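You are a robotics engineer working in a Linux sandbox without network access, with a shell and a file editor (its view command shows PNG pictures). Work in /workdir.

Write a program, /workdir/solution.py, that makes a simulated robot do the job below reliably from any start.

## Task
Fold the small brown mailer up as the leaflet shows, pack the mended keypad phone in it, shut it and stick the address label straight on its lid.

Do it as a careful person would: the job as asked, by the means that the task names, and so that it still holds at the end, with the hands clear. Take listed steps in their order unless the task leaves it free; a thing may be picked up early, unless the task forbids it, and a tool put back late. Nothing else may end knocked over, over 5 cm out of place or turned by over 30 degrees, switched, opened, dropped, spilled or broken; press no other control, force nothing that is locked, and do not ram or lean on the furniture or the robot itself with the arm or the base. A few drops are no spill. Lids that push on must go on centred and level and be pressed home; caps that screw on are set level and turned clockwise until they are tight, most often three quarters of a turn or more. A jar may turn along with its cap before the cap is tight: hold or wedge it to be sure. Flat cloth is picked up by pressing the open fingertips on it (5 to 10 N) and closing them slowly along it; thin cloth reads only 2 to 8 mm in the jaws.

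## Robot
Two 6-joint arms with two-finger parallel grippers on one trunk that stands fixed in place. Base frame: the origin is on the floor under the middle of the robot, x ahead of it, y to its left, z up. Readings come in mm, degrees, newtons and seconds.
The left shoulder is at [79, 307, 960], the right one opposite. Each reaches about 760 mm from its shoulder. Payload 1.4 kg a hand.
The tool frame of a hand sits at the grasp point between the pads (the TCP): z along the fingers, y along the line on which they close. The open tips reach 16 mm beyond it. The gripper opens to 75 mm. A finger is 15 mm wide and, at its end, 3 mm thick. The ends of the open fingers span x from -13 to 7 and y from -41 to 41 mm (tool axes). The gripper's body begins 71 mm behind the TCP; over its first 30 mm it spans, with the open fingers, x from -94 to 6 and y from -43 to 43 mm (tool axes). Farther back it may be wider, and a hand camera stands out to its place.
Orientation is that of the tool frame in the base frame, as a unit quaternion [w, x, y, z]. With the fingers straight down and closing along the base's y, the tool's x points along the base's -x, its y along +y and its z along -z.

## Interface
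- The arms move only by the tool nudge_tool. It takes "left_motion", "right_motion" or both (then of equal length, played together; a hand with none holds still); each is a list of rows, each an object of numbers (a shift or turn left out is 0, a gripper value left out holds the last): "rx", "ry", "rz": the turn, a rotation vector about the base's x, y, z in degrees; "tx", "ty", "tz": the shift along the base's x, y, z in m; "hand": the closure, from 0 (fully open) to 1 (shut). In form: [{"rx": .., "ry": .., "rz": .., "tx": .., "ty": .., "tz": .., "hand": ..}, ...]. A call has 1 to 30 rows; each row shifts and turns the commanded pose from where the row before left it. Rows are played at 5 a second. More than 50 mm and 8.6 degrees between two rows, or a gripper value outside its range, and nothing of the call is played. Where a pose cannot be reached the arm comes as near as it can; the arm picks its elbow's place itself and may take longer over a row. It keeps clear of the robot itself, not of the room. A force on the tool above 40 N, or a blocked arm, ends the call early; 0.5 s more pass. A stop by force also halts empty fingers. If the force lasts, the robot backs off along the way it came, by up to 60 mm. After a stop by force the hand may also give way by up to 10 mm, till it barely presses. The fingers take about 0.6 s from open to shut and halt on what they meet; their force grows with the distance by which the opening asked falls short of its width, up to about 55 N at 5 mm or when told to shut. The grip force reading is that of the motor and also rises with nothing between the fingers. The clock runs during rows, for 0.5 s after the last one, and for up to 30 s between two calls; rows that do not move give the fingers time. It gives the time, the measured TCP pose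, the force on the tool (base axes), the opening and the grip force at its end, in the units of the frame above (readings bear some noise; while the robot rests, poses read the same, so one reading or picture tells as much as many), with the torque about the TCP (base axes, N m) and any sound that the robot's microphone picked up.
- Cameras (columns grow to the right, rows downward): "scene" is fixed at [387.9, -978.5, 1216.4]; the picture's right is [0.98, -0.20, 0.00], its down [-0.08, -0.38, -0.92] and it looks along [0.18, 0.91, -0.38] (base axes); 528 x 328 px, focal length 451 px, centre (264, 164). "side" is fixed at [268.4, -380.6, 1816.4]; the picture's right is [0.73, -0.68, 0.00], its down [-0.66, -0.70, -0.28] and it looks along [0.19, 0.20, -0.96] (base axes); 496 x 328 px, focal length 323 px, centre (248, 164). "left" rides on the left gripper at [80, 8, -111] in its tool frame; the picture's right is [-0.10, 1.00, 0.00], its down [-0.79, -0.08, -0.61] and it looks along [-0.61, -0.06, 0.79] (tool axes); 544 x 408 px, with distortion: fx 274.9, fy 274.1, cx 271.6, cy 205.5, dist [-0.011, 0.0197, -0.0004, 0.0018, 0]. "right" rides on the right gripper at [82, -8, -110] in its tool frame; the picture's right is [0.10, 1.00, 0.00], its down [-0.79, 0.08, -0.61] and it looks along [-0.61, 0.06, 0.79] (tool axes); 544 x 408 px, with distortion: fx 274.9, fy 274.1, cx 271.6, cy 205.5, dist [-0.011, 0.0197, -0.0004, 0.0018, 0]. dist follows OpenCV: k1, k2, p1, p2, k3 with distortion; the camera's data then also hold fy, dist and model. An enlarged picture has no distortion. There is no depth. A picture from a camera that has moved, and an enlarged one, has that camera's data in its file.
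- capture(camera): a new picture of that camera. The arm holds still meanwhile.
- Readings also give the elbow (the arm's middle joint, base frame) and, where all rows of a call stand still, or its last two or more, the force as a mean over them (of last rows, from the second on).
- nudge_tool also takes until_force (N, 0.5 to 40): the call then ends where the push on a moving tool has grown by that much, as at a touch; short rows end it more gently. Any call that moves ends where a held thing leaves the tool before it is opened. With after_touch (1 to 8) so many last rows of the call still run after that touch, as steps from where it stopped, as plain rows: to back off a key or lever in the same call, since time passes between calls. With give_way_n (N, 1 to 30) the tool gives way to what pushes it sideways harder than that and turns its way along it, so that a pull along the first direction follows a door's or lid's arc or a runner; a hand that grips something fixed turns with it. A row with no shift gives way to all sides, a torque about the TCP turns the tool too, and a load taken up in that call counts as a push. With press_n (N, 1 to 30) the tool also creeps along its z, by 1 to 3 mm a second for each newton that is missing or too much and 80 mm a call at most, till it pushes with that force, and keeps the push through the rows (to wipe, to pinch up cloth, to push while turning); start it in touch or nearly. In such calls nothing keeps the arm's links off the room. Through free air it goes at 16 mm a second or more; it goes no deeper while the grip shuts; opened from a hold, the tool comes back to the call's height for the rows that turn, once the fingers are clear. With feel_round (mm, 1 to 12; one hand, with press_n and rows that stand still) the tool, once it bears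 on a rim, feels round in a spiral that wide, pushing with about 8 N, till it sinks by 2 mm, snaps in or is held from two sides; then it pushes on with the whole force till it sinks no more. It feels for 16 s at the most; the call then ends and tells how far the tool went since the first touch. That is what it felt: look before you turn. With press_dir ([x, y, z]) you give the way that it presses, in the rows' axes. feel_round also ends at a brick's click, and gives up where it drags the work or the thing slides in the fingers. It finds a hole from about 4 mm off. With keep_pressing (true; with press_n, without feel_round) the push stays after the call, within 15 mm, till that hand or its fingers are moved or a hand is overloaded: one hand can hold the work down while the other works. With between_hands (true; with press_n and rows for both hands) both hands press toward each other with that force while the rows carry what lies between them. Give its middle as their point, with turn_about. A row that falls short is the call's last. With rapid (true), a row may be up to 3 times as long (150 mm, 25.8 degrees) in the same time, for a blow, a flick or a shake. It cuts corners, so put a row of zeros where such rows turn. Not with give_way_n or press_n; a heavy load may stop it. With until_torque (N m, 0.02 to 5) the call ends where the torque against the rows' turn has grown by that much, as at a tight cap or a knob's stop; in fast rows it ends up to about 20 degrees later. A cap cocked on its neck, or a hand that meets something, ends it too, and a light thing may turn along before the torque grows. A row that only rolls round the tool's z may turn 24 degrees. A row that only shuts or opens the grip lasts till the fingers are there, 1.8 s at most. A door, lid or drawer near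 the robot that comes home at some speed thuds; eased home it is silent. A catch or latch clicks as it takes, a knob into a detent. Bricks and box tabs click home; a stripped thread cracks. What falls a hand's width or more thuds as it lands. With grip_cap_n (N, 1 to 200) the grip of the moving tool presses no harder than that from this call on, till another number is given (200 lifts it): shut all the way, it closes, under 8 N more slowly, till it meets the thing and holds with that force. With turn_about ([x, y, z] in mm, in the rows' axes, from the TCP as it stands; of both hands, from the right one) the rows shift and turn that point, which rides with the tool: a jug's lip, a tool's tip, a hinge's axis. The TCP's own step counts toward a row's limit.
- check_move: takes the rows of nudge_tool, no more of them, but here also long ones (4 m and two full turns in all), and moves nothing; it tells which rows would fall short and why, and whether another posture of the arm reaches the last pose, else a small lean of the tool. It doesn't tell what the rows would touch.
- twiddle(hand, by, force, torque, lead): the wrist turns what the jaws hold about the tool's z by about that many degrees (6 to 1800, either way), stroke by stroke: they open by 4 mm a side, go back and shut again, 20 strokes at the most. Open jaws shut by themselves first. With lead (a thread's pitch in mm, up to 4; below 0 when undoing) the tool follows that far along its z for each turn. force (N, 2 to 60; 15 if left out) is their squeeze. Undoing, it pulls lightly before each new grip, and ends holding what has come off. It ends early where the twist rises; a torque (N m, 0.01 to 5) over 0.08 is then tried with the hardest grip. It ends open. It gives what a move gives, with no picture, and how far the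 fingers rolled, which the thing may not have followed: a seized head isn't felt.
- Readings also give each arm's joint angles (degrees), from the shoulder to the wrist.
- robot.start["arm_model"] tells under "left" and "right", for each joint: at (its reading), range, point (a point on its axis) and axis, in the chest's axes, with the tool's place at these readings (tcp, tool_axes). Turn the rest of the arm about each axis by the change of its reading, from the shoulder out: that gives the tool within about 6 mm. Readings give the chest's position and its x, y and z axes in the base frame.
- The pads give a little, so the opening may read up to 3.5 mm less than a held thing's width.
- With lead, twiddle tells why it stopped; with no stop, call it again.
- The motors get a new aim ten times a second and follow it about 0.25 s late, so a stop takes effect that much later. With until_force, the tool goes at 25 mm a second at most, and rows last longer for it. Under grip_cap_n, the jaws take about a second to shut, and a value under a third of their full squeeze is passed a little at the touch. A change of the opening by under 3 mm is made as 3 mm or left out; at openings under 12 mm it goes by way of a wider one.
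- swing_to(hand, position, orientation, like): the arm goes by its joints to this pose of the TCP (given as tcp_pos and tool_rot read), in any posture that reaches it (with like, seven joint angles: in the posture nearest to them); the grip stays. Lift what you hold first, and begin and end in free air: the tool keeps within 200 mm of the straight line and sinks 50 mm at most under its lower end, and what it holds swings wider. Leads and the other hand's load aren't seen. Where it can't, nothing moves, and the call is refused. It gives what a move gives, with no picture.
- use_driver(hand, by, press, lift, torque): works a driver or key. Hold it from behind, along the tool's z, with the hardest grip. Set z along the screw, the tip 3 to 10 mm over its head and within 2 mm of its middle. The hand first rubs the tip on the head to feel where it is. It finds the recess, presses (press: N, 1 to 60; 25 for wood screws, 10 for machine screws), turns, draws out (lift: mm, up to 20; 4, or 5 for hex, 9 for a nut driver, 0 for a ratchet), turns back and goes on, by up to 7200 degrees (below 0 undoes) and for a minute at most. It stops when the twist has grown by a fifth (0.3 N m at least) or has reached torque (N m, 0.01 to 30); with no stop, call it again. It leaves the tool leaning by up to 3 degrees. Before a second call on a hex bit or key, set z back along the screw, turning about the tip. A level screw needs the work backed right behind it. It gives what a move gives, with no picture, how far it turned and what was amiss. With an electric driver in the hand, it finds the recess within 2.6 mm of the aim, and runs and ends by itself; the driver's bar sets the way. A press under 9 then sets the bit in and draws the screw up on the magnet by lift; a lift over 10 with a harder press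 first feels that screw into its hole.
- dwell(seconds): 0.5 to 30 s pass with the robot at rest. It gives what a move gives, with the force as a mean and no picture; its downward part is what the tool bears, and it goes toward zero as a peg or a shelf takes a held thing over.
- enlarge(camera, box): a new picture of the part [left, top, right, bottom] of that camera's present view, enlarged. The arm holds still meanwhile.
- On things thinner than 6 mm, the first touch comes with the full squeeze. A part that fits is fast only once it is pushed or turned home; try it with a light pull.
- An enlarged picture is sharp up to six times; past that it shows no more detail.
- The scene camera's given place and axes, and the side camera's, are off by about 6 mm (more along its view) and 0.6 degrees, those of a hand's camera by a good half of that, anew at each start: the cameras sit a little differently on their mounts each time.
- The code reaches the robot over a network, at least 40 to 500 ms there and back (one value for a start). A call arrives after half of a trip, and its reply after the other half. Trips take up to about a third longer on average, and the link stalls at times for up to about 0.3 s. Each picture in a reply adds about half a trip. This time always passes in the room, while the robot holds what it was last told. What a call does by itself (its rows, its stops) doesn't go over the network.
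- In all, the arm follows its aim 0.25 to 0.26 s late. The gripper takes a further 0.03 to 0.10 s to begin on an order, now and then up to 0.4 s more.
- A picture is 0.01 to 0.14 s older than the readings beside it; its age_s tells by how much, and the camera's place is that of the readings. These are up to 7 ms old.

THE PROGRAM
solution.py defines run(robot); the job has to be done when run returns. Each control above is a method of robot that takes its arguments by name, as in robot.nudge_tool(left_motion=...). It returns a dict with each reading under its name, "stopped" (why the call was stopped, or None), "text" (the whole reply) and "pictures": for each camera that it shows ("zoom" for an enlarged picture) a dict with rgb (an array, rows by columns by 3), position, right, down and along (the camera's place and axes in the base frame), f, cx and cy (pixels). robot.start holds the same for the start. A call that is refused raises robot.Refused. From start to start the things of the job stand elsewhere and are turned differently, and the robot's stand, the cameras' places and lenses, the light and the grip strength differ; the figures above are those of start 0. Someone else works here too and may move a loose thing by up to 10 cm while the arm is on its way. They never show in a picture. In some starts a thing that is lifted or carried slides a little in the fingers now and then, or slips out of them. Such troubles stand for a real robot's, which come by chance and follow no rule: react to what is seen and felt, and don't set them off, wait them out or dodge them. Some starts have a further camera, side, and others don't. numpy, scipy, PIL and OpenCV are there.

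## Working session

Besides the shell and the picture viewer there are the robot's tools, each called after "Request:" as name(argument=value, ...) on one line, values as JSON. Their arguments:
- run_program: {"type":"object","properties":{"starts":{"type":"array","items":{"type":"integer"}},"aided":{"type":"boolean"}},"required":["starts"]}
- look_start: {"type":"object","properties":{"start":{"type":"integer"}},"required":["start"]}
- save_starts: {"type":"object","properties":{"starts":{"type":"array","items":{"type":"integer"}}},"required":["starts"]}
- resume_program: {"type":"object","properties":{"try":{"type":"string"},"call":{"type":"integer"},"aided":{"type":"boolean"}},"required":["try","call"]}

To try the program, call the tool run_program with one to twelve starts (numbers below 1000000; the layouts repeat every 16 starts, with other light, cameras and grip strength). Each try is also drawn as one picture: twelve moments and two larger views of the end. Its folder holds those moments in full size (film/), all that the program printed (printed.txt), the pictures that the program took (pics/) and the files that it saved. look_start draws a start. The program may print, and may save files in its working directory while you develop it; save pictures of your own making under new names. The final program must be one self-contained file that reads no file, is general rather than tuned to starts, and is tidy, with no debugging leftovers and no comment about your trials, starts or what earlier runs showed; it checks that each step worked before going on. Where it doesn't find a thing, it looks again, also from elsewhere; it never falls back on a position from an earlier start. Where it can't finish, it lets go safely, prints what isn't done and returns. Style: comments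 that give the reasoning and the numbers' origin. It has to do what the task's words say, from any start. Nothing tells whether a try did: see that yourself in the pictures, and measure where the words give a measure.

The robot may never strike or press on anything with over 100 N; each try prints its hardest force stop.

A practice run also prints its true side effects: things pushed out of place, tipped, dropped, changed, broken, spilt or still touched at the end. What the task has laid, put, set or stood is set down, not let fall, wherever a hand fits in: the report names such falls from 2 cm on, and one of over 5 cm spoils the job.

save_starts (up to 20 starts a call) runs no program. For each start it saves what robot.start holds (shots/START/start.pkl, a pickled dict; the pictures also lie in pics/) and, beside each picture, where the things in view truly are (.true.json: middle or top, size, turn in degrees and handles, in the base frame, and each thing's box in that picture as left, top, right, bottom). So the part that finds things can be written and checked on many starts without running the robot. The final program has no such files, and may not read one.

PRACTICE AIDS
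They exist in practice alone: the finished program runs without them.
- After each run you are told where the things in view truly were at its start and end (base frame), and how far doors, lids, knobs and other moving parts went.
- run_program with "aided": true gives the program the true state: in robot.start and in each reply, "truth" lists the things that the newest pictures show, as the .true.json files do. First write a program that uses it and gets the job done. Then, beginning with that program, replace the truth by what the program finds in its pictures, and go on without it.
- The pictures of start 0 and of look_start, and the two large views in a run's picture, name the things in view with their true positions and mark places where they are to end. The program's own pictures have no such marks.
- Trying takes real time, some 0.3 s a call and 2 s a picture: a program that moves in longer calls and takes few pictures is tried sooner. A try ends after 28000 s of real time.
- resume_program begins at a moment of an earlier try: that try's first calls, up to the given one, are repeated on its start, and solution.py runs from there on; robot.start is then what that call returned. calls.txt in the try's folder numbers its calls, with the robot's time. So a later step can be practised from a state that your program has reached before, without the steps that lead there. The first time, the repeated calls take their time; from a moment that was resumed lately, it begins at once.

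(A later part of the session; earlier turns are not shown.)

```bash
cd /workdir && cat src/80_folding.py
```

```text
# ---------------------------------------------------------------------------------------------------- folding up
KEEPS = 0.58  # a crease that is bent and held for some seconds keeps this share of the angle


class Folder(Pusher):
    """The leaflet's steps up to the open box.

    Each step is a generator: up to its `yield` it only plans, so it can be tried out for other places of the mailer.
    It leaves in self.angles what it expects the next look to find.
    """

    def pinch(self, name):
        """Turns up the edge of a flat panel, which no finger gets under.

        One finger stands on the card behind the crease. The other closes on the edge, and lifts it as the hand tilts.
        """
        if name == "front":
            arm, edge, inward, bent = self.arms[1], (35, -102, 0), EY, self.angles[name]
        else:
            arm = self.arms[-1 if name[0] == "L" else 1]
            edge, inward, bent = (194 * arm.side, 0, 0), -arm.side * EX, self.flap(arm.side)
        E = pose(np.stack([np.cross(inward, EZ), inward, EZ], 1), edge)  # y leads from the edge into the card
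        flip, length, tilt = np.sign(E[:3, 0] @ (arm.side, -1, 0)), 48, 29

        def inner(opening):
            return TIP - EY * flip * opening / 2

        def hand(lean, tilt, y, z, opening):
            return E @ place(turned("XY", -tilt, lean) @ axes(-EZ, flip * EX), (0, y, z), inner(opening))

        y = length * (1 - cos(bent)) + OPEN - 4
        lean, = self.best(arm, lambda x: np.stack([hand(x[:, 0], *key, OPEN) for key in (
            (-2.5, y, 0), (tilt, y - 12, 0), (tilt / 2, y - 12, 50))], 1), [0], [30], OPEN, touch=PANELS, pull=8)[1]
        yield
        self.travel(arm, self.M @ hand(lean, -2.5, y, 50, OPEN), OPEN, cap=200, rest=0)
        self.via(arm, [self.M @ hand(lean, -2.5, y, 8, OPEN)], step=12, free=True)
        self.work(arm, [hand(lean, -2.5, y, z, OPEN) for z in (4, 0)], None, -6 * EZ, inner(20))
        self.work(arm, [hand(lean, -2.5, y, 0, OPEN)] * 3, 0, -8 * EZ, inner(27), cap=6)
        dev_log("  closed", arm.width, apply(inv(E), self.tip(arm, inner(arm.width))), verbose=True)  #DEV
        if arm.width > 45:  # else the finger has missed the edge
            outer = apply(inv(E), self.tip(arm, inner(-arm.width)))[1]
            arc = np.arange(bent, 100)  # where the edge can go
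            arc_y, arc_z = outer + length * (cos(bent) - cos(arc)), length * sin(arc) - CARD / 2
            path, openings = [], []
            for share in np.r_[0, np.linspace(0, 1, 8)]:
                # The edge stays where it is on the outer pad, while the inner finger slides 10 mm toward the crease.
                t, y = -2.5 + (tilt + 2.5) * share, outer + arm.width - 10 * share
                k = np.abs((arc_y - y) * sin(t) + arc_z * cos(t) - length * sin(bent) - CARD / 2).argmin()
                openings.append((y - arc_y[k]) * cos(t) + arc_z[k] * sin(t) - 3)
                path.append(hand(lean, t, y, 0, openings[-1] + 3))
            self.work(arm, path, openings, [-22 * EZ] + [4 * inward - 22 * EZ] * 8, [inner(54)] + [inner(68)] * 8, cap=22)
            dev_log("  tilted", arm.width, openings[-1], verbose=True)  #DEV
            dev_peek(self, "pinched")  #DEV
            self.rig.dwell(2)
            self.angles[name] += 10
        else:
            tilt = -2.5
        y = apply(inv(E), self.tip(arm, inner(arm.width)))[1]
        self.work(arm, [hand(lean, tilt, y, 2, arm.width), hand(lean, tilt, y, 8, OPEN)], [arm.width, OPEN], rest=0)
        self.via(arm, [self.M @ hand(lean, tilt / 2, y, 50, OPEN)], step=20, rest=0)

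    def flap(self, side):
        return sum(self.angles[LETTER[side] + name] for name in ("out", "top", "in"))

    def lift_front(self):
        """Slides a finger's pad under the pinched-up front wall like a ramp, and bends it up a first time."""
        arm, bent, top = self.arms[1], self.angles["front"], 85
        tilt = np.interp(bent, (15, 70), (36, 10))
        overlap = min((self.spot("front", 22, -102, 0, {})[2] - 3) / cos(tilt), 12)

        def key(u, x):
            share, creases = np.clip((u - bent) / (100 - bent), 0, 1), {"front": u}
            slant, d, opening = tilt * (1 - share), np.interp(u, (30, 70), (overlap, 12)), np.interp(u, (40, 95), (OPEN, 36))
            p = (self.spot("front", 22, -102, 0, creases) - d * vector(0, -sin(slant), cos(slant)) if u < 90 - slant
                 else self.spot("front", 22, d - 102, 0, creases))
            point, turn = TIP + EY * opening / 2, hand_turn(1, x[..., :3] * (1 - share) + x[..., 3:] * share)
            return Touch(place(turn, p, point), vector(0, sin(u), cos(u)), creases, opening, point)

        gap = 0.6 * overlap + 8
        plan = Plan(self, arm, key, [(bent, 0, 0, -gap, 35), (bent, 0, 0, -gap, 0)], np.linspace(bent, top, 6),
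                    [(40, 0, 0, -12), (40, 0, 0, -12, 40)], [20, tilt, 90, 40, 5, 90], [10, 0, 0, 10, 5, 0], ["front"])
        hold = self.plan_hold(self.arms[-1], [12, 20, 24, 80, 0], [25, 15, 18, 60, 0], plan.space, plan.states)
        yield
        self.approach(plan, cap=200)
        self.hold(hold)
        self.enter(plan, step=8)
        self.via(arm, [self.M @ shift(plan.at(bent).pose, 2 * EY)], step=4)
        self.follow(plan, bent, top, 14, 0.05)
        self.leave(plan, 70, 55)
        self.unhold(hold.arm)
        self.angles["front"] = 41

    def sweeping(self, arm, name, x, y, first, last, off=3, way=1):
        """The key of a sweep: the shut fingertips push a panel round at (x, y), or back if `way` is -1.

        The hand turns from one hand_turn to another between the angles first and last.
        """
        def key(u, numbers):
            creases, share = {name: way * u}, np.clip((u - first) / (last - first), 0, 1)
            if name in ("front", "back") and u > 135:  # its ears then bear on the side flaps
                creases.update({letter + name[0] + "ear": 3 * (135 - u) for letter in "LR"})
            turn = hand_turn(arm.side, numbers[..., :3] * (1 - share) + numbers[..., 3:] * share)
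            p = self.spot(name, x, y, off if way > 0 else -CARD - off, creases)
            return Touch(place(turn, p), way * frames(self.state(**creases))[name][:3, 2], creases)

        return key

    def plan_back(self, entry, stages, leave, before=None):
        """The left fingers reach in behind the lid from the side, just above the back wall."""
        arm = self.arms[-1]
        return Plan(self, arm, self.sweeping(arm, "back", -68, 109, 36, 110), [(entry, 0, -85), (entry,)], stages, leave,
                    [62, -5, 0, 55, 0, 0], [14, 20, 25, 20, 25, 30], ["back", "lid", "Lbear", "Lwing"], before=before)

    def prop_back(self):
        """Breaks the back crease. Pressing the raised front wall down rocks the mailer, and lets a finger under it."""
        front, holder = self.angles["front"], self.arms[1]
        plan = self.plan_back(36, (36, 50, 70, 85), [(36,), (36, 0, -85)], {"tilt": front - 13, "front": front - 13, "back": -3})
        # It presses with the edge of the rear finger's pad: the bare side of a finger slips down the wall.
        opening, pad = 50, TIP - 25 * EY
        press = self.best(holder, lambda x: place(hand_turn(1, vector(x[:, 0], -6, 90)), (25, -86, 0), pad)[:, None],
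                          [10], [20], opening, [{}], other=plan.space)[0][0]
        hold = self.plan_hold(holder, [-26, 16, 32, 68, 0], [20, 6, 15, 40, 0], plan.space, plan.states[5:9], 30)
        # A tuck flap that gets under the leaflet's edge cannot rise, and the mailer may slip 8 mm toward it.
        self.cramp += 2 * max(0, 16 - block_gap(apply(self.M, lifted(PANELS["tuck"].outline.points)), self.blocks["leaflet"]).min())
        yield
        touch = self.M @ shift(press, 32 * vector(0, 1 - cos(front), sin(front)))  # 32 mm up the wall
        press, high = self.M @ press, shift(touch, 28 * EZ)
        self.approach(plan)
        self.travel(holder, high, opening, cap=20, rest=0)
        self.via(holder, [touch, shift(press, 2 * EZ)], step=6, force=load(-3 * EZ, pad), rest=0)
        self.via(holder, [shift(press, EZ)], force=load(-12 * EZ, pad))
        dev_peek(self, "rocked")  #DEV
        self.enter(plan, step=14, force=1.5 * EZ, free=False)
        self.via(holder, [high], step=5)
        dev_peek(self, "propped")  #DEV
        self.angles.update(back=36, front=min(front, 32))
        self.hold(hold._replace(force=20), high=15)
        dev_peek(self, "held")  #DEV
        self.follow(plan, 36, 70, 17, 0, 3, tolerance=6)
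        self.leave(plan, 55)
        self.unhold(holder)
        self.angles["back"] = 42

    def sweep(self, plan, hold, first, last, stride, slope, most, back):
        self.approach(plan)
        self.hold(hold)
        self.enter(plan)
        self.follow(plan, first, last, stride, slope, most=most, tolerance=3)
        self.rig.dwell(7)
        self.leave(plan, *back)
        self.unhold(hold.arm)

    def raise_back(self):
        """Folds the back wall over as far as the lid leaves room for the holding hand. It springs back to 70 degrees."""
        bent, top = min(self.angles["back"], 85) - 5, 122
        plan = self.plan_back(bent, np.linspace(bent, top, 7), [(63, 13), (63, 37, -82, 0, 45)])
        hold = self.plan_hold(self.arms[1], [-38, -24, 38, 40, 45], [15, 6, 12, 30, 45], plan.space, plan.states, 0)
        yield
        self.sweep(plan, hold._replace(force=18), bent, top, 16, 0.04, 16, (107, 92, 77))
        self.angles["back"] = KEEPS * top

    def raise_front(self):
        """Folds the front wall over until its ears meet the side flaps."""
        arm, bent, top = self.arms[1], min(self.angles["front"], 85), 141
        plan = Plan(self, arm, self.sweeping(arm, "front", 58, -92, bent, 110), [(bent, 2, 10, -32, 35), (bent, 2, 0, -24, -2), (bent, 2)],
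                    np.linspace(bent, top, 8), [(80, 11), (80, 11, 20, -10, 45)], [44, 30, 15, 44, 5, 15],
                    [16, 20, 40, 16, 20, 40], ["front", "Rfear", "Lfear"])
        hold = self.plan_hold(self.arms[-1], [-12, 20, 36, 75, 0], [20, 8, 14, 50, 0], plan.space, plan.states, 36)
        yield
        self.sweep(plan, hold, bent, top, 15, 0.045, 8, (120, 100))
        self.angles["front"] = 82

    def fold_ear(self, side, wall):
        """Sweeps an ear round to nearly flat on its wall; it springs back to square."""
        arm, name, top = self.arms[side], LETTER[side] + wall[0] + "ear", 144
        bent = min(self.angles[name], 90)
        y, away, like, span = {
            "back": (69, (40 * side, 0, 30), [52, 10, 30, 40, 25, 55], [10, 20, 50, 20, 20, 50]),
            "front": (-69, (0, 0, 45), [45, 22, 85, 40, -3, 20], [8, 8, 20, 15, 8, 25])}[wall]
        plan = Plan(self, arm, self.sweeping(arm, name, 128 * side, y, bent, top, 5), [(bent, 11, *away), (bent, 11)],
                    np.linspace(bent, top, 8), [(80, 9), (80, 9, 15 * side, 0, 42)], like, span, [name])
        hold = self.plan_hold(self.arms[-side], [15, 0, 20, 80, 0], [25, 10, 20, 40, 0], plan.space)
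        yield
        self.sweep(plan, hold, bent - 8, top, 38, 0.008, 5, (120, 100))
        self.angles[name] = KEEPS * top

    def lift_side(self, side):
        """Scoops up a side flap's edge, clamps it and lifts it, which bends the outer wall's crease a first time."""
        arm, (outer, top, inner) = self.arms[side], (LETTER[side] + name for name in ("out", "top", "in"))
        bent = self.flap(side)
        d = min((self.spot(inner, 194.3 * side, -6, 0, {})[2] + 1) / cos(38), 14)
        # The outer and the inner wall's crease, the hand's lean, the opening, and how far the pad reaches past the edge.
        table = [(0, bent, 38, 60, d), (4, (bent + 46) / 2, 38, 55, d), (6, 46, 38, 45, d + 2), (6, 46, 38, 24, 24),
                 (6, 46, 38, CARD, 24), (30, 40, 20, CARD, 24), (55, 32, 3, CARD, 24), (78, 22, -10, CARD, 24)]

        def key(u, x):
            a, b, lean, opening, overlap = between(table, u)
            creases, point = {outer: a, top: 0, inner: b}, TIP - (0, side * opening / 2, overlap)
            p = self.spot(inner, 194.3 * side, -6, 0, creases)
            hinge = self.spot(*((inner, 148 * side) if u < 3 else (outer, 93 * side)), -6, -CARD / 2, creases)
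            return Touch(place(turned("YX", side * lean, x[..., 0]) @ UPRIGHT, p, point), unit(np.cross(p - hinge, side * EY)),
                         creases, opening * (opening > CARD), point)

        plan = Plan(self, arm, key, [(0, 0, 22 * side, 0, 35), (0, 0, 16 * side)], range(8), [(5.4, 0, 8 * side, 0, 44)],
                    [5], [20], [outer, top, inner])
        hold = self.plan_floor(self.arms[-side], plan.space)
        yield
        self.approach(plan, cap=200)
        self.hold(hold)
        self.enter(plan, step=10)
        self.through(arm, [plan.at(0)], step=5)
        self.follow(plan, 0, 2, 1, 0.8, most=5, tolerance=3)
        self.through(arm, [plan.at(3)], step=8, force=self.M[:3, :3] @ plan.at(3).push * 1.5, rest=0)
        self.through(arm, [plan.at(4)], step=3, rest=4, cap=30)
        dev_log("  clamp", arm.width, verbose=True)  #DEV
        self.follow(plan, 4, 7, 0.75, 0.3, 3, most=9, tolerance=3)
        self.rig.dwell(3)
        self.through(arm, [plan.at(6), plan.at(5.4)], step=8, rest=0)
        self.stay(arm, 2, 45, rest=0)
        self.via(arm, [shift(arm.goal, -45 * arm.goal[:3, 2])], step=14, rest=0)
        self.unhold(hold.arm)
        self.angles.update({outer: 42, inner: 23})

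    def plan_floor(self, arm, other):
        """A place for both fingertips between the upright walls."""
        return self.plan_hold(arm, [20, -4, 25, 60, 0], [25, 10, 25, 60, 0], other, opening=30)

    def plan_ear_press(self, arm, other):
        """The sloping sides of two open fingers on both ears of a side. Closing, they drag front and back wall upright.

        One wall always lags by some degrees. So the hand then rocks to the front (stage 2), where friction in the crease
        keeps that wall at 83 degrees or more, and to the back (stage 3).
        """
        ears, point = [LETTER[arm.side] + name for name in ("fear", "bear")], np.array([-26, 0, -8.4])
        table = [(self.angles["front"], self.angles["back"]), (91, 91), (96, 86), (81, 95)]

        def key(u, x):
            creases = dict(zip(("front", "back"), between(table, u)))
            p, q = (self.spot(ear, 127 * arm.side, y, -CARD / 2, creases) for ear, y in zip(ears, (-91.4, 91.4)))
            turn = rot(EX, np.arctan2((q - p)[2], (q - p)[1]) / RAD) @ hand_turn(arm.side, x)
            return Touch(place(turn, (p + q) / 2, point), -EZ, creases, min(np.hypot(*(q - p)[1:]) - 4, OPEN), point)

        return Plan(self, arm, key, [(0, 45), (0, 10)], (0, 0.5, 1, 2, 3), [], [42, 0, -90], [10, 3, 15], ears, other)

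    def press_ears(self, plan):
        """The ears' edges slope, so a hand that ends up off their middle brings only one wall upright, and tries again."""
        arm, aside = plan.arm, 0
        touches = [plan.at(u) for u in (0, 0, 0, 0, 0, 0.2, 0.4, 0.6, 0.8, 1, 1)]  # friction needs the load first
        poses, openings, point = np.array([t.pose for t in touches]), [t.opening for t in touches], touches[0].point
        self.approach(plan)
        self.enter(plan, step=10)
        for last in (False, False, True):
            self.work(arm, shift(poses, EY * aside), openings, -EZ * np.minimum(14, 3 * np.arange(len(poses)))[:, None], point)
            astray = (self.tip(arm, point) - apply(poses[-1], point))[1]
            dev_log("  press lag", self.tip(arm, point) - apply(poses[-1], point), round(arm.width - openings[-1], 1), verbose=True)  #DEV
            dev_peek(self, "pressed")  #DEV
            if abs(astray) < 3 or last:
                break
            aside -= 0.8 * astray
            self.via(arm, [shift(arm.goal, 20 * EZ), self.M @ shift(poses[0], EY * aside + 25 * EZ)],
                     opening=[openings[-1], openings[0]], rest=0)
            self.via(arm, [self.M @ shift(poses[0], EY * aside + 10 * EZ)], free=True)
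        self.rock(plan, (1.3, 1.7, 2))

    def rock(self, plan, stages):
        """Goes on from where the hand has come to bear on the ears."""
        arm, point = plan.arm, plan.at(0).point
        aside = (apply(inv(self.M) @ arm.goal, point) - apply(plan.at(np.floor(stages[0])).pose, point)) * EY
        self.work(arm, [shift(plan.at(u).pose, aside) for u in stages], None, -14 * EZ, point)
        dev_peek(self, "rocked")  #DEV

    def ease(self, plan, rise):
        """A wall that is pressed to its stop jams the inner wall. Each mm that the hand rises lets it spring back 1.5 degrees."""
        arm, point = plan.arm, plan.at(0).point
        self.go(arm, [shift(arm.pose(), rise * EZ)] * 3, force=[load(arm.load[:3] * share, point) for share in (0.6, 0.2, 0)])
        self.exact(arm, point, 1.5)
        dev_log("  eased", apply(arm.pose(), point) - apply(arm.goal, point), verbose=True)  #DEV
        dev_peek(self, "eased")  #DEV

    def plan_rail(self, arm, other):
        """A place for both fingertips on the top of a latched side wall."""
        point, walls = np.array([-3, 0, 15.0]), [LETTER[arm.side] + name for name in ("out", "top", "in", "fear", "bear")]

        def make(x):
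            return place(hand_turn(arm.side, vector(x[:, 0], 0, -90)), vector(90 * arm.side, x[:, 1], 48.5), point)[:, None]

        return Hold(arm, self.best(arm, make, [38, -12], [8, 8], 56, None, walls + ["front"], other)[0][0], 56, 12, point)

    def roll_side(self, side):
        """Rolls wall top and inner wall over the ears with one finger, while the other backs the outer wall."""
        arm, holder = self.arms[side], self.arms[-side]
        names = [LETTER[side] + name for name in ("out", "top", "in", "fear", "bear")]
        a, b, c = (self.angles[name] for name in names[:3])

        def straddling(outer, gap, opening):
            """The row that has the backing finger `gap` behind the outer wall, and the other one clear above the inner wall."""
            creases = dict(zip(names, (outer, b, c)))
            tip = self.spot(names[0], side * np.interp(outer, (45, 90), (128, 115)), -4, gap + 3, creases)
            x, _, z = apply(inv(frames(self.state(**creases))[names[2]]), tip + opening * vector(-side * cos(42), 0, sin(42)))
            return outer, b, c, side * x - 148, -CARD - z, 42, opening

        # The three creases, the pushing finger's distance from the inner wall's crease and off its face, the hand's lean,
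        # and the opening or, from 90 on, where the backing finger is along X.
        if b + c < 85:
            rise = [(a, b, c, 18, 14, 42, 44), (a, b, c, 18, 2, 42, 44), (78, b + 8, c + 6, 15, 2, 44, 50),
                    (95, max(b + 8, 16), max(c + 6, 42), 14, 1, 44, 52), (97, max(b + 8, 42), max(c + 6, 48), 15, 1, 42, 48)]
        else:  # sprung back from an earlier roll: pushed down now, the inner wall would jam on the ears
            rise = [straddling(*row) for row in ((a, 8, OPEN), (a, 0, OPEN), (a / 2 + 45, 0, 68), (90, 0, 58), (92, 0, 48))]
        table = np.array(rise + [(90, 55, 55, 17, 1, 45, 98), (88, 66, 70, 17, 0, 46, 96.5), (89, 72, 85, 20, 0, 26, 95.5),
                                 (90, 70, 104, 24, 0, 0, 94.5)])

        def contact(row):
            return self.spot(names[2], side * (148 + row[3]), -4, row[4], dict(zip(names, row[:3])))

        table[:, 6] = [row[6] if row[6] < 90 else (row[6] - side * contact(row)[0]) / cos(row[5]) for row in table]

        def key(u, x):
            row, early = between(table, u), np.interp(u, (1, 4), (1, 0))
            turn = turned("YXZ", side * row[5], x[..., 0] * early + x[..., 2] * (1 - early), side * x[..., 1] * early)
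            point = TIP + EY * side * row[6] / 2
            return Touch(place(turn @ UPRIGHT, contact(row), point), -EZ, dict(zip(names, row[:3]), front=92, back=92), row[6], point)

        plan = Plan(self, arm, key, [(0, 20, 15 * side), (0,)], range(1, 9), [], [10, 0, 24], [20, 20, 8], names)
        # The first side has nothing to keep front and back wall square, and ears that stand high block its top.
        first = not self.latched(-side)
        hold = (self.plan_ear_press if first else self.plan_rail)(holder, plan.space)
        yield
        self.approach(plan)
        (self.press_ears if first else self.hold)(hold)
        self.enter(plan, step=10)
        force = self.guide(plan, (0, 1, 1.5, 2), -0.5 * side * EX, 8, 5, EX)
        if first:  # any sooner, the back wall would tip the lid's wing into the way of the rising flap
            self.rock(hold, np.linspace(2, 3, 7)[1:])
        self.guide(plan, (2, 3, 3.5, 4, 5, 5.5, 6), force, 8, 5, EX)
        last = plan.at(6)
        self.angles.update(last.creases)
        clicked = (np.linalg.norm(self.tip(arm, last.point) - apply(last.pose, last.point)) < 18
                   and self.latch(plan, hold if first else None))
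        # A wall that springs open again must not hang on the fingers.
        self.via(arm, [arm.pose()], opening=45 if clicked else OPEN, cap=20, rest=0)
        self.via(arm, [shift(arm.goal, 12 * EZ - (45 if clicked else 85) * arm.goal[:3, 2])], step=14, rest=0)
        self.angles.update((LATCHED if clicked else SPRUNG)[side])
        self.unhold(holder)

    def latch(self, plan, ears):
        """Squeezes the double wall and rolls its top down, each stroke a little farther. Tells whether the tabs have clicked."""
        arm, touches, tilt, clicks = plan.arm, [plan.at(u) for u in np.linspace(6, 8, 9)[1:]], 30, self.rig.clicks
        self.work(arm, [t.pose for t in touches], [max(t.opening, 14) for t in touches], -4 * EZ)
        dev_peek(self, "upright")  #DEV
        T = place(rot(EX, tilt) @ UPRIGHT, (*self.tip(arm)[:2], 20))  # tipped to the front, which keeps the hand off the lid
        for attempt, rise in enumerate((3.5, 2, 0, 0, 0)):
            if attempt:
                self.work(arm, [T] * 3, 15)
            if ears and rise:
                self.ease(ears, rise)
            self.squeeze(arm, T)
            if not 5 < arm.width < 30:  # three layers of card, or a little more while the tabs stand on the floor
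                break
            if self.rig.clicks == clicks and self.tip(arm)[2] > 6:
                self.stroke(arm, (46.5 - self.tip(arm)[2]) / cos(tilt))
            if self.rig.clicks > clicks:
                break
            if D.spoil: break  #DEV
        return self.rig.clicks > clicks

    def squeeze(self, arm, T):
        """The fingers slide down the double wall to the pose T while they grip softly, and then grip hard."""
        force = 3
        for rows in (4, 1, 1, 1, 1):
            self.work(arm, [T] * rows, 0, -force * EZ, cap=7)
            high = (self.tip(arm) - apply(T, TIP))[2]
            if high < 4 or arm.width < 5:
                break
            force += min(3, 0.3 * high)
        self.go(arm, [arm.pose()] * 4, 0, -8 * EZ, cap=200)
        dev_log("  squeezed", arm.width, self.tip(arm), verbose=True)  #DEV
        dev_peek(self, "squeezed")  #DEV

    def stroke(self, arm, depth):
        """Rolls the hand inward over the wall's top, `depth` up its fingers. The inner fingertip drags the inner wall down."""
        start, axis = arm.pose(), self.M[:3, :3] @ EY * -arm.side
        pivot = apply(start, TIP - (0, arm.side * 4.5, depth))  # the top of the 9 mm thick wall, on the outer pad

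        def rolled(angle):
            opening = 9 * cos(angle) + (depth + 9 * sin(angle)) * np.tan(angle * RAD)
            return place(rot(axis, angle) @ start[:3, :3], pivot, TIP - (0, arm.side * opening / 2, depth))

        torque, angle, clicks = 700, 0, self.rig.clicks
        for aim in range(6, 27, 4):
            if D.spoil and aim > 6: break  #DEV
            self.go(arm, [rolled((angle + aim) / 2), rolled(aim)], 0, load(-16 * EZ, TIP, axis * torque))
            angle = aim
            dev_log("  roll", aim, round(diff(arm.pose(), start)[3:] @ axis / RAD, 1), int(torque), arm.width, self.tip(arm), verbose=True)  #DEV
            if aim > 24 or self.rig.clicks > clicks: dev_peek(self, "rolled")  #DEV
            if self.rig.clicks > clicks:
                break
            torque = np.clip(torque + 150 * (aim - diff(arm.pose(), start)[3:] @ axis / RAD), 700, 2400)
        self.go(arm, [rolled(angle)] * 4, 0, [load(-16 * f * EZ, TIP, axis * torque * f) for f in (0.75, 0.5, 0.25, 0)], cap=8)
        self.via(arm, [rolled(angle / 2), start], opening=[arm.width + 10, 24] if self.rig.clicks > clicks else 0, rest=0)

    def latched(self, side):
        return latched(self.angles, side)
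```

```bash
cd /workdir && cat src/75_pushing.py src/45_moves.py
```

```text
# ---------------------------------------------------------------------------------------------------- pushing card
# How a hand meets the card, in the mailer's frame: the tool's pose, the way it pushes, the creases that have
# changed, the opening, and the point of the tool that touches.
Touch = namedtuple("Touch", "pose push creases opening point", defaults=(0.0, TIP))
Hold = namedtuple("Hold", "arm pose opening force point", defaults=(16, TIP))  # 16 N bear the side load of any fold


class Plan:
    """A hand's way through one fold.

    key(u, x) gives the Touch at the stage u. The numbers x set the hand's posture and are chosen for room. The ways
    in and out are rows of stage, stand-off against the push and a further shift; `wide` is the opening on them.
    """

    def __init__(self, room, arm, key, entry, stages, leave, like, span, touch, other=(), wide=None, before=None):
        self.arm, self.key, self.wide = arm, key, wide
        self.entry, self.leave = (self.dense(rows) for rows in (entry, leave))
        rows = self.entry + [(u,) for u in stages] + self.leave
        touches = [self.on_way(row, np.array(like, float)) for row in rows]
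        openings, self.states = [t.opening for t in touches], [room.state(**t.creases) for t in touches]
        if before:
            self.states[:len(self.entry)] = [room.state(**before)] * len(self.entry)
        path, self.x = room.best(arm, lambda x: np.stack([self.on_way(row, x).pose for row in rows], 1), like, span,
                                 openings, self.states, touch, other)
        self.space = swept(arm, room.M @ path, openings)

    @staticmethod
    def dense(rows):
        rows = [np.pad(np.array(row, float), (0, 5 - len(row))) for row in rows]
        return [r for a, b in zip(rows, rows[1:]) for r in np.linspace(a, b, int(np.abs(b - a).max() / 25) + 2)[:-1]] + rows[-1:]

    def on_way(self, row, x=None):
        touch = self.key(row[0], self.x if x is None else x)
        if len(row) == 1:
            return touch
        return touch._replace(pose=shift(touch.pose, row[2:] - touch.push * row[1]), opening=self.wide or touch.opening)

    def at(self, u):
        return self.key(u, self.x)


class Pusher(Surveyor):
    """Contact moves. The arms are too soft to go where they are told against card, so the load is fed forward."""

    def work(self, arm, path, opening=None, force=(0, 0, 0), point=TIP, **options):
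        """A move with poses and forces in the mailer's frame."""
        forces, points = np.broadcast_arrays(np.atleast_2d(force), np.atleast_2d(point))
        loads = [load(self.M[:3, :3] @ f, p) for f, p in zip(forces, points)]
        self.go(arm, list(self.M @ np.asarray(path)), opening, loads, **options)

    def through(self, arm, touches, step=12, **options):
        self.via(arm, [self.M @ t.pose for t in touches], step, opening=[t.opening for t in touches], **options)

    def exact(self, arm, point=TIP, tolerance=2):
        """Makes up for the joints that friction has stopped short."""
        for _ in range(2):
            if np.linalg.norm(apply(arm.goal, point) - apply(arm.pose(), point)) > tolerance:
                short = arm.goal_q - SLACK * arm.heading - arm.q
                arm.offset += 0.9 * short * (short * arm.heading > 0)
                self.stay(arm, 1, rest=0)

    def approach(self, plan, cap=20):
        first = plan.on_way(plan.entry[0])
        self.travel(plan.arm, self.M @ first.pose, first.opening, cap=cap, rest=0)

    def enter(self, plan, **options):
        self.through(plan.arm, [plan.on_way(row) for row in plan.entry[1:]], **{"free": True, **options})

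    def leave(self, plan, *stages):
        """Lets the card spring back through these stages, and draws the hand out."""
        self.through(plan.arm, [plan.at(u) for u in stages] + [plan.on_way(row) for row in plan.leave], rest=0)

    def plan_hold(self, arm, like, span, other, states=None, opening=40):
        """A place for the fingertips on the card that lies on the bench: X to the hand's side, Y, and its hand_tilt.

        Apart, the two fingertips also keep the mailer from turning.
        """
        def make(x):
            return place(hand_tilt(arm.side, *x[:, 2:].T), vector(x[:, 0] * arm.side, x[:, 1], 0))[:, None]

        return Hold(arm, self.best(arm, make, like, span, opening, states, other=other)[0][0], opening)

    def hold(self, hold, high=0):
        """Presses the mailer on the bench."""
        arm, T, opening, force, point = hold._replace(pose=self.M @ hold.pose)
        self.travel(arm, shift(T, EZ * (52 + high) - T[:3, 2] * 12), opening, cap=20, rest=0)
        self.via(arm, [shift(T, EZ * (10 + high))], step=15, rest=0, free=True)
        for share in (1, 0.8, 0.6):  # friction in the joints can pass for the 40 N that stop the robot
            path = line(arm.goal, shift(T, EZ), 5)
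            ramp = np.clip(np.arange(len(path) + 3) + 2 - len(path), 0, 4) / 4
            try:
                return self.go(arm, path + path[-1:] * 3, force=[load(-EZ * force * share * f, point) for f in ramp], rest=0)
            except Stopped:
                continue
        raise Failed(f"the {arm.name} hand cannot hold the mailer down")

    def unhold(self, arm):
        self.via(arm, [shift(arm.goal, EZ * 10), shift(arm.goal, EZ * 50 - arm.goal[:3, 2] * 15)], step=15, rest=0)

    def follow(self, plan, first, last, stride, slope, force=0.5, most=18, tolerance=2.5, push=None):
        """Folds from stage to stage, and sets the push by how far the finger lags. slope: N per degree to expect."""
        arm, stages = plan.arm, np.linspace(first - stride, last + stride, 80)
        track = np.array([apply(t.pose, t.point) for t in map(plan.at, stages)])
        u, reached, stalls = first, first, 0
        seen = []  #DEV
        while stalls < 5:
            before, was = u, force
            if u - reached < 0.7 * stride:
                u = min(last, u + stride)
                force = min(most, force + slope * (u - before))
            stalls, rows = 0 if u > before else stalls + 1, max(3, int((u - before) / 9) + 2)
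            touches = [plan.at(v) for v in np.linspace(before, u, rows)[1:]]
            ways = np.array([t.push if push is None else push for t in touches])
            self.work(arm, [t.pose for t in touches], [t.opening for t in touches],
                      ways * np.linspace(was, force, rows)[1:, None], [t.point for t in touches], rest=0)
            touch, way = touches[-1], ways[-1]
            tip = self.tip(arm, touch.point)
            reached, lag = stages[np.linalg.norm(track - tip, axis=1).argmin()], (apply(touch.pose, touch.point) - tip) @ way
            seen.append("%.3g>%.3g(%.1fN e%.0f p%.0f)" % (u, reached, force, lag, np.linalg.norm(apply(touch.pose, touch.point) - tip - lag * way)))  #DEV
            if u == last and lag < tolerance:
                break
            way = self.M[:3, :3] @ way
            stiffness = min(1 / (way @ arm.compliance(touch.point) @ way), 0.6)
            force = float(np.clip(force + np.clip(lag, -8, 8) * (stiffness + 0.08), 0, most))
        dev_log("  follow", *seen, verbose=True)  #DEV
        dev_peek(self, "followed")  #DEV
        return force

    def guide(self, plan, stages, force, most, tolerance, across):
        """Keeps a finger on its track in the upright plane that holds the axis `across`, whatever the card does."""
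        arm, R, plane, force = plan.arm, self.M[:3, :3], across + EZ, np.array(force, float)
        seen = []  #DEV
        for before, u in zip(stages, stages[1:]):
            for start in (before, u, u):
                touches = [plan.at(v) for v in ((start + u) / 2, u)]
                point = touches[-1].point
                self.work(arm, [t.pose for t in touches], [t.opening for t in touches], force, point, rest=0)
                error = (apply(touches[-1].pose, point) - self.tip(arm, point)) * plane
                seen.append("%.1f:F%.0f,%.0f e%.0f,%.0f w%.0f" % (u, force @ across, force[2], error @ across, error[2], arm.width - touches[-1].opening))  #DEV
                more = np.linalg.solve(R.T @ arm.compliance(point) @ R + 0.5 * np.eye(3), error)
                force = force + 0.55 * unit(more) * min(np.linalg.norm(more), 2.5)
                force = unit(force) * min(np.linalg.norm(force), most)
                if np.linalg.norm(error) < (1 if u == stages[-1] else 2) * tolerance:
                    break
        dev_log("  guide", " | ".join(seen), verbose=True)  #DEV
        dev_peek(self, "guided")  #DEV
        return force


# ---------------------------------------------------------------------------------------------------- moving
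class Mover(Room):
    """Moves of the hands that all steps share."""

    def __init__(self, robot):
        super().__init__()
        self.rig = Rig(robot)
        self.arms = self.rig.arms

    def tip(self, arm, point=TIP):
        """Where a point of the tool is, in the mailer's frame."""
        return apply(inv(self.M) @ arm.pose(), point)

    def together(self, moves, **options):
        """moves: arm -> (poses, opening, force). Opening and force are one value or a list; None keeps the opening."""
        full = {}
        for arm, (path, opening, force) in moves.items():
            loads = [f if len(f) == 9 else load(f) for f in np.atleast_2d(np.zeros(3) if force is None else force)]
            full[arm] = (path, np.atleast_1d(arm.opening if opening is None else opening), loads)
        self.rig.play(full, **options)

    def go(self, arm, path, opening=None, force=None, **options):
        self.together({arm: (path, opening, force)}, **options)

    def stay(self, arm, rows, opening=None, force=None, **options):
        self.go(arm, [arm.goal] * rows, opening, force, **options)

    def via(self, arm, keys, step=8, turn=5, opening=None, force=None, **options):
        """Straight from one key pose to the next."""
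        path, openings = [arm.goal], [arm.opening]
        for T, width in zip(keys, np.broadcast_to(arm.opening if opening is None else opening, len(keys))):
            part = line(path[-1], T, step, turn)
            path += part
            openings += list(np.linspace(openings[-1], width, len(part) + 1)[1:])
        self.go(arm, path[1:], openings[1:], force, **options)

    def route(self, arm, goal, opening, other):
        """The shortest of some detours (higher, farther out, nearer) that is clear: poses, openings and spare room."""
        def numbers(T):
            back, lean, spin = Rotation.from_matrix(AHEAD.T @ T[:3, :3] @ UPRIGHT.T).as_euler("XYZ", degrees=True)
            return np.r_[apply(T, TIP), lean * arm.side, back, wrap(spin * arm.side - 30) + 30]  # as the wrist turns

        def poses(x):
            return place(AHEAD @ hand_turn(arm.side, x[..., 3:]), x[..., :3])

        start, end, routes = numbers(arm.goal), numbers(goal), []
        for height in (0, 815, 850, 900, 960):
            a, b = (np.r_[x[:2], max(x[2], height), x[3:]] for x in (start, end))
            routes += [(start, a, a + (b - a) * np.repeat([0.5, turn], 3) - (near, arm.side * out, 0, 0, 0, 0), b, end)
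                       for turn in (0.5, 0, 1) for out in (0, 80, 160) for near in (0, 80, 150)]
        routes = np.array(routes)
        widths = np.array([arm.opening, arm.opening, (arm.opening + opening) / 2, opening, opening])
        t = np.linspace(0, 1, 7)[1:, None]
        samples = poses((routes[:, :-1, None] * (1 - t) + routes[:, 1:, None] * t).reshape(len(routes), -1, 6))
        sampled_widths = np.interp(np.arange(1, 25) / 6, range(5), widths)
        spare = self.spare(arm, samples[:1], sampled_widths, other=other)
        if spare[0] < 8:
            spare = self.spare(arm, samples, sampled_widths, other=other)
        lengths = np.linalg.norm(np.diff(routes[:len(spare)], axis=1), axis=-1).sum(1)
        k = np.argmax(np.minimum(spare, 8) - lengths / 100)
        path, openings = [], []
        for i, (a, b) in enumerate(zip(routes[k], routes[k][1:])):
            n = int(np.ceil(max(np.linalg.norm((b - a)[:3]) / 40, np.abs(b - a)[3:].sum() / 9)))
            pause = 2 * (n > 0 and i < 3 and k > 0 and spare[k] < 8)  # the lagging arm would cut a tight corner
            path += padded(poses(np.linspace(a, b, n + 1)[1:]), n + pause) if n else []
            openings += padded(np.linspace(widths[i], widths[i + 1], n + 1)[1:], n + pause)
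        dev_route(self, arm, samples[k:k + 1], sampled_widths, other, spare[k])  #DEV
        return path or [goal], openings[:-1] + [opening], spare[k]

    def standing(self, arm):
        return swept(arm, [arm.goal], arm.opening)

    def travel(self, arm, goal, opening=None, **options):
        path, openings, spare = self.route(arm, goal, arm.opening if opening is None else opening,
                                           self.standing(self.arms[-arm.side]))
        if spare < -25:
            raise Failed(f"no way for the {arm.name} hand")
        self.go(arm, path, openings, **{"free": True, **options})

    def travel_both(self, goals, opening, **options):
        """goals: side -> pose. The hands go at the same time if they stay apart, else one after the other."""
        routes = {self.arms[side]: self.route(self.arms[side], T, opening, ()) for side, T in goals.items()}
        n = max(len(path) for path, _, _ in routes.values())
        a, b = (body(arm, np.array(padded(path, n)), padded(widths, n))[0] for arm, (path, widths, _) in routes.items())
        if apart(a, b) > 0 and min(spare for _, _, spare in routes.values()) > -25:
            self.together({arm: (path, widths, None) for arm, (path, widths, _) in routes.items()}, free=True, **options)
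            return
        blocked = {s: self.route(self.arms[s], T, opening, self.standing(self.arms[-s]))[2] for s, T in goals.items()}
        for side in sorted(goals, key=blocked.get, reverse=True):
            self.travel(self.arms[side], goals[side], opening, **options)
```

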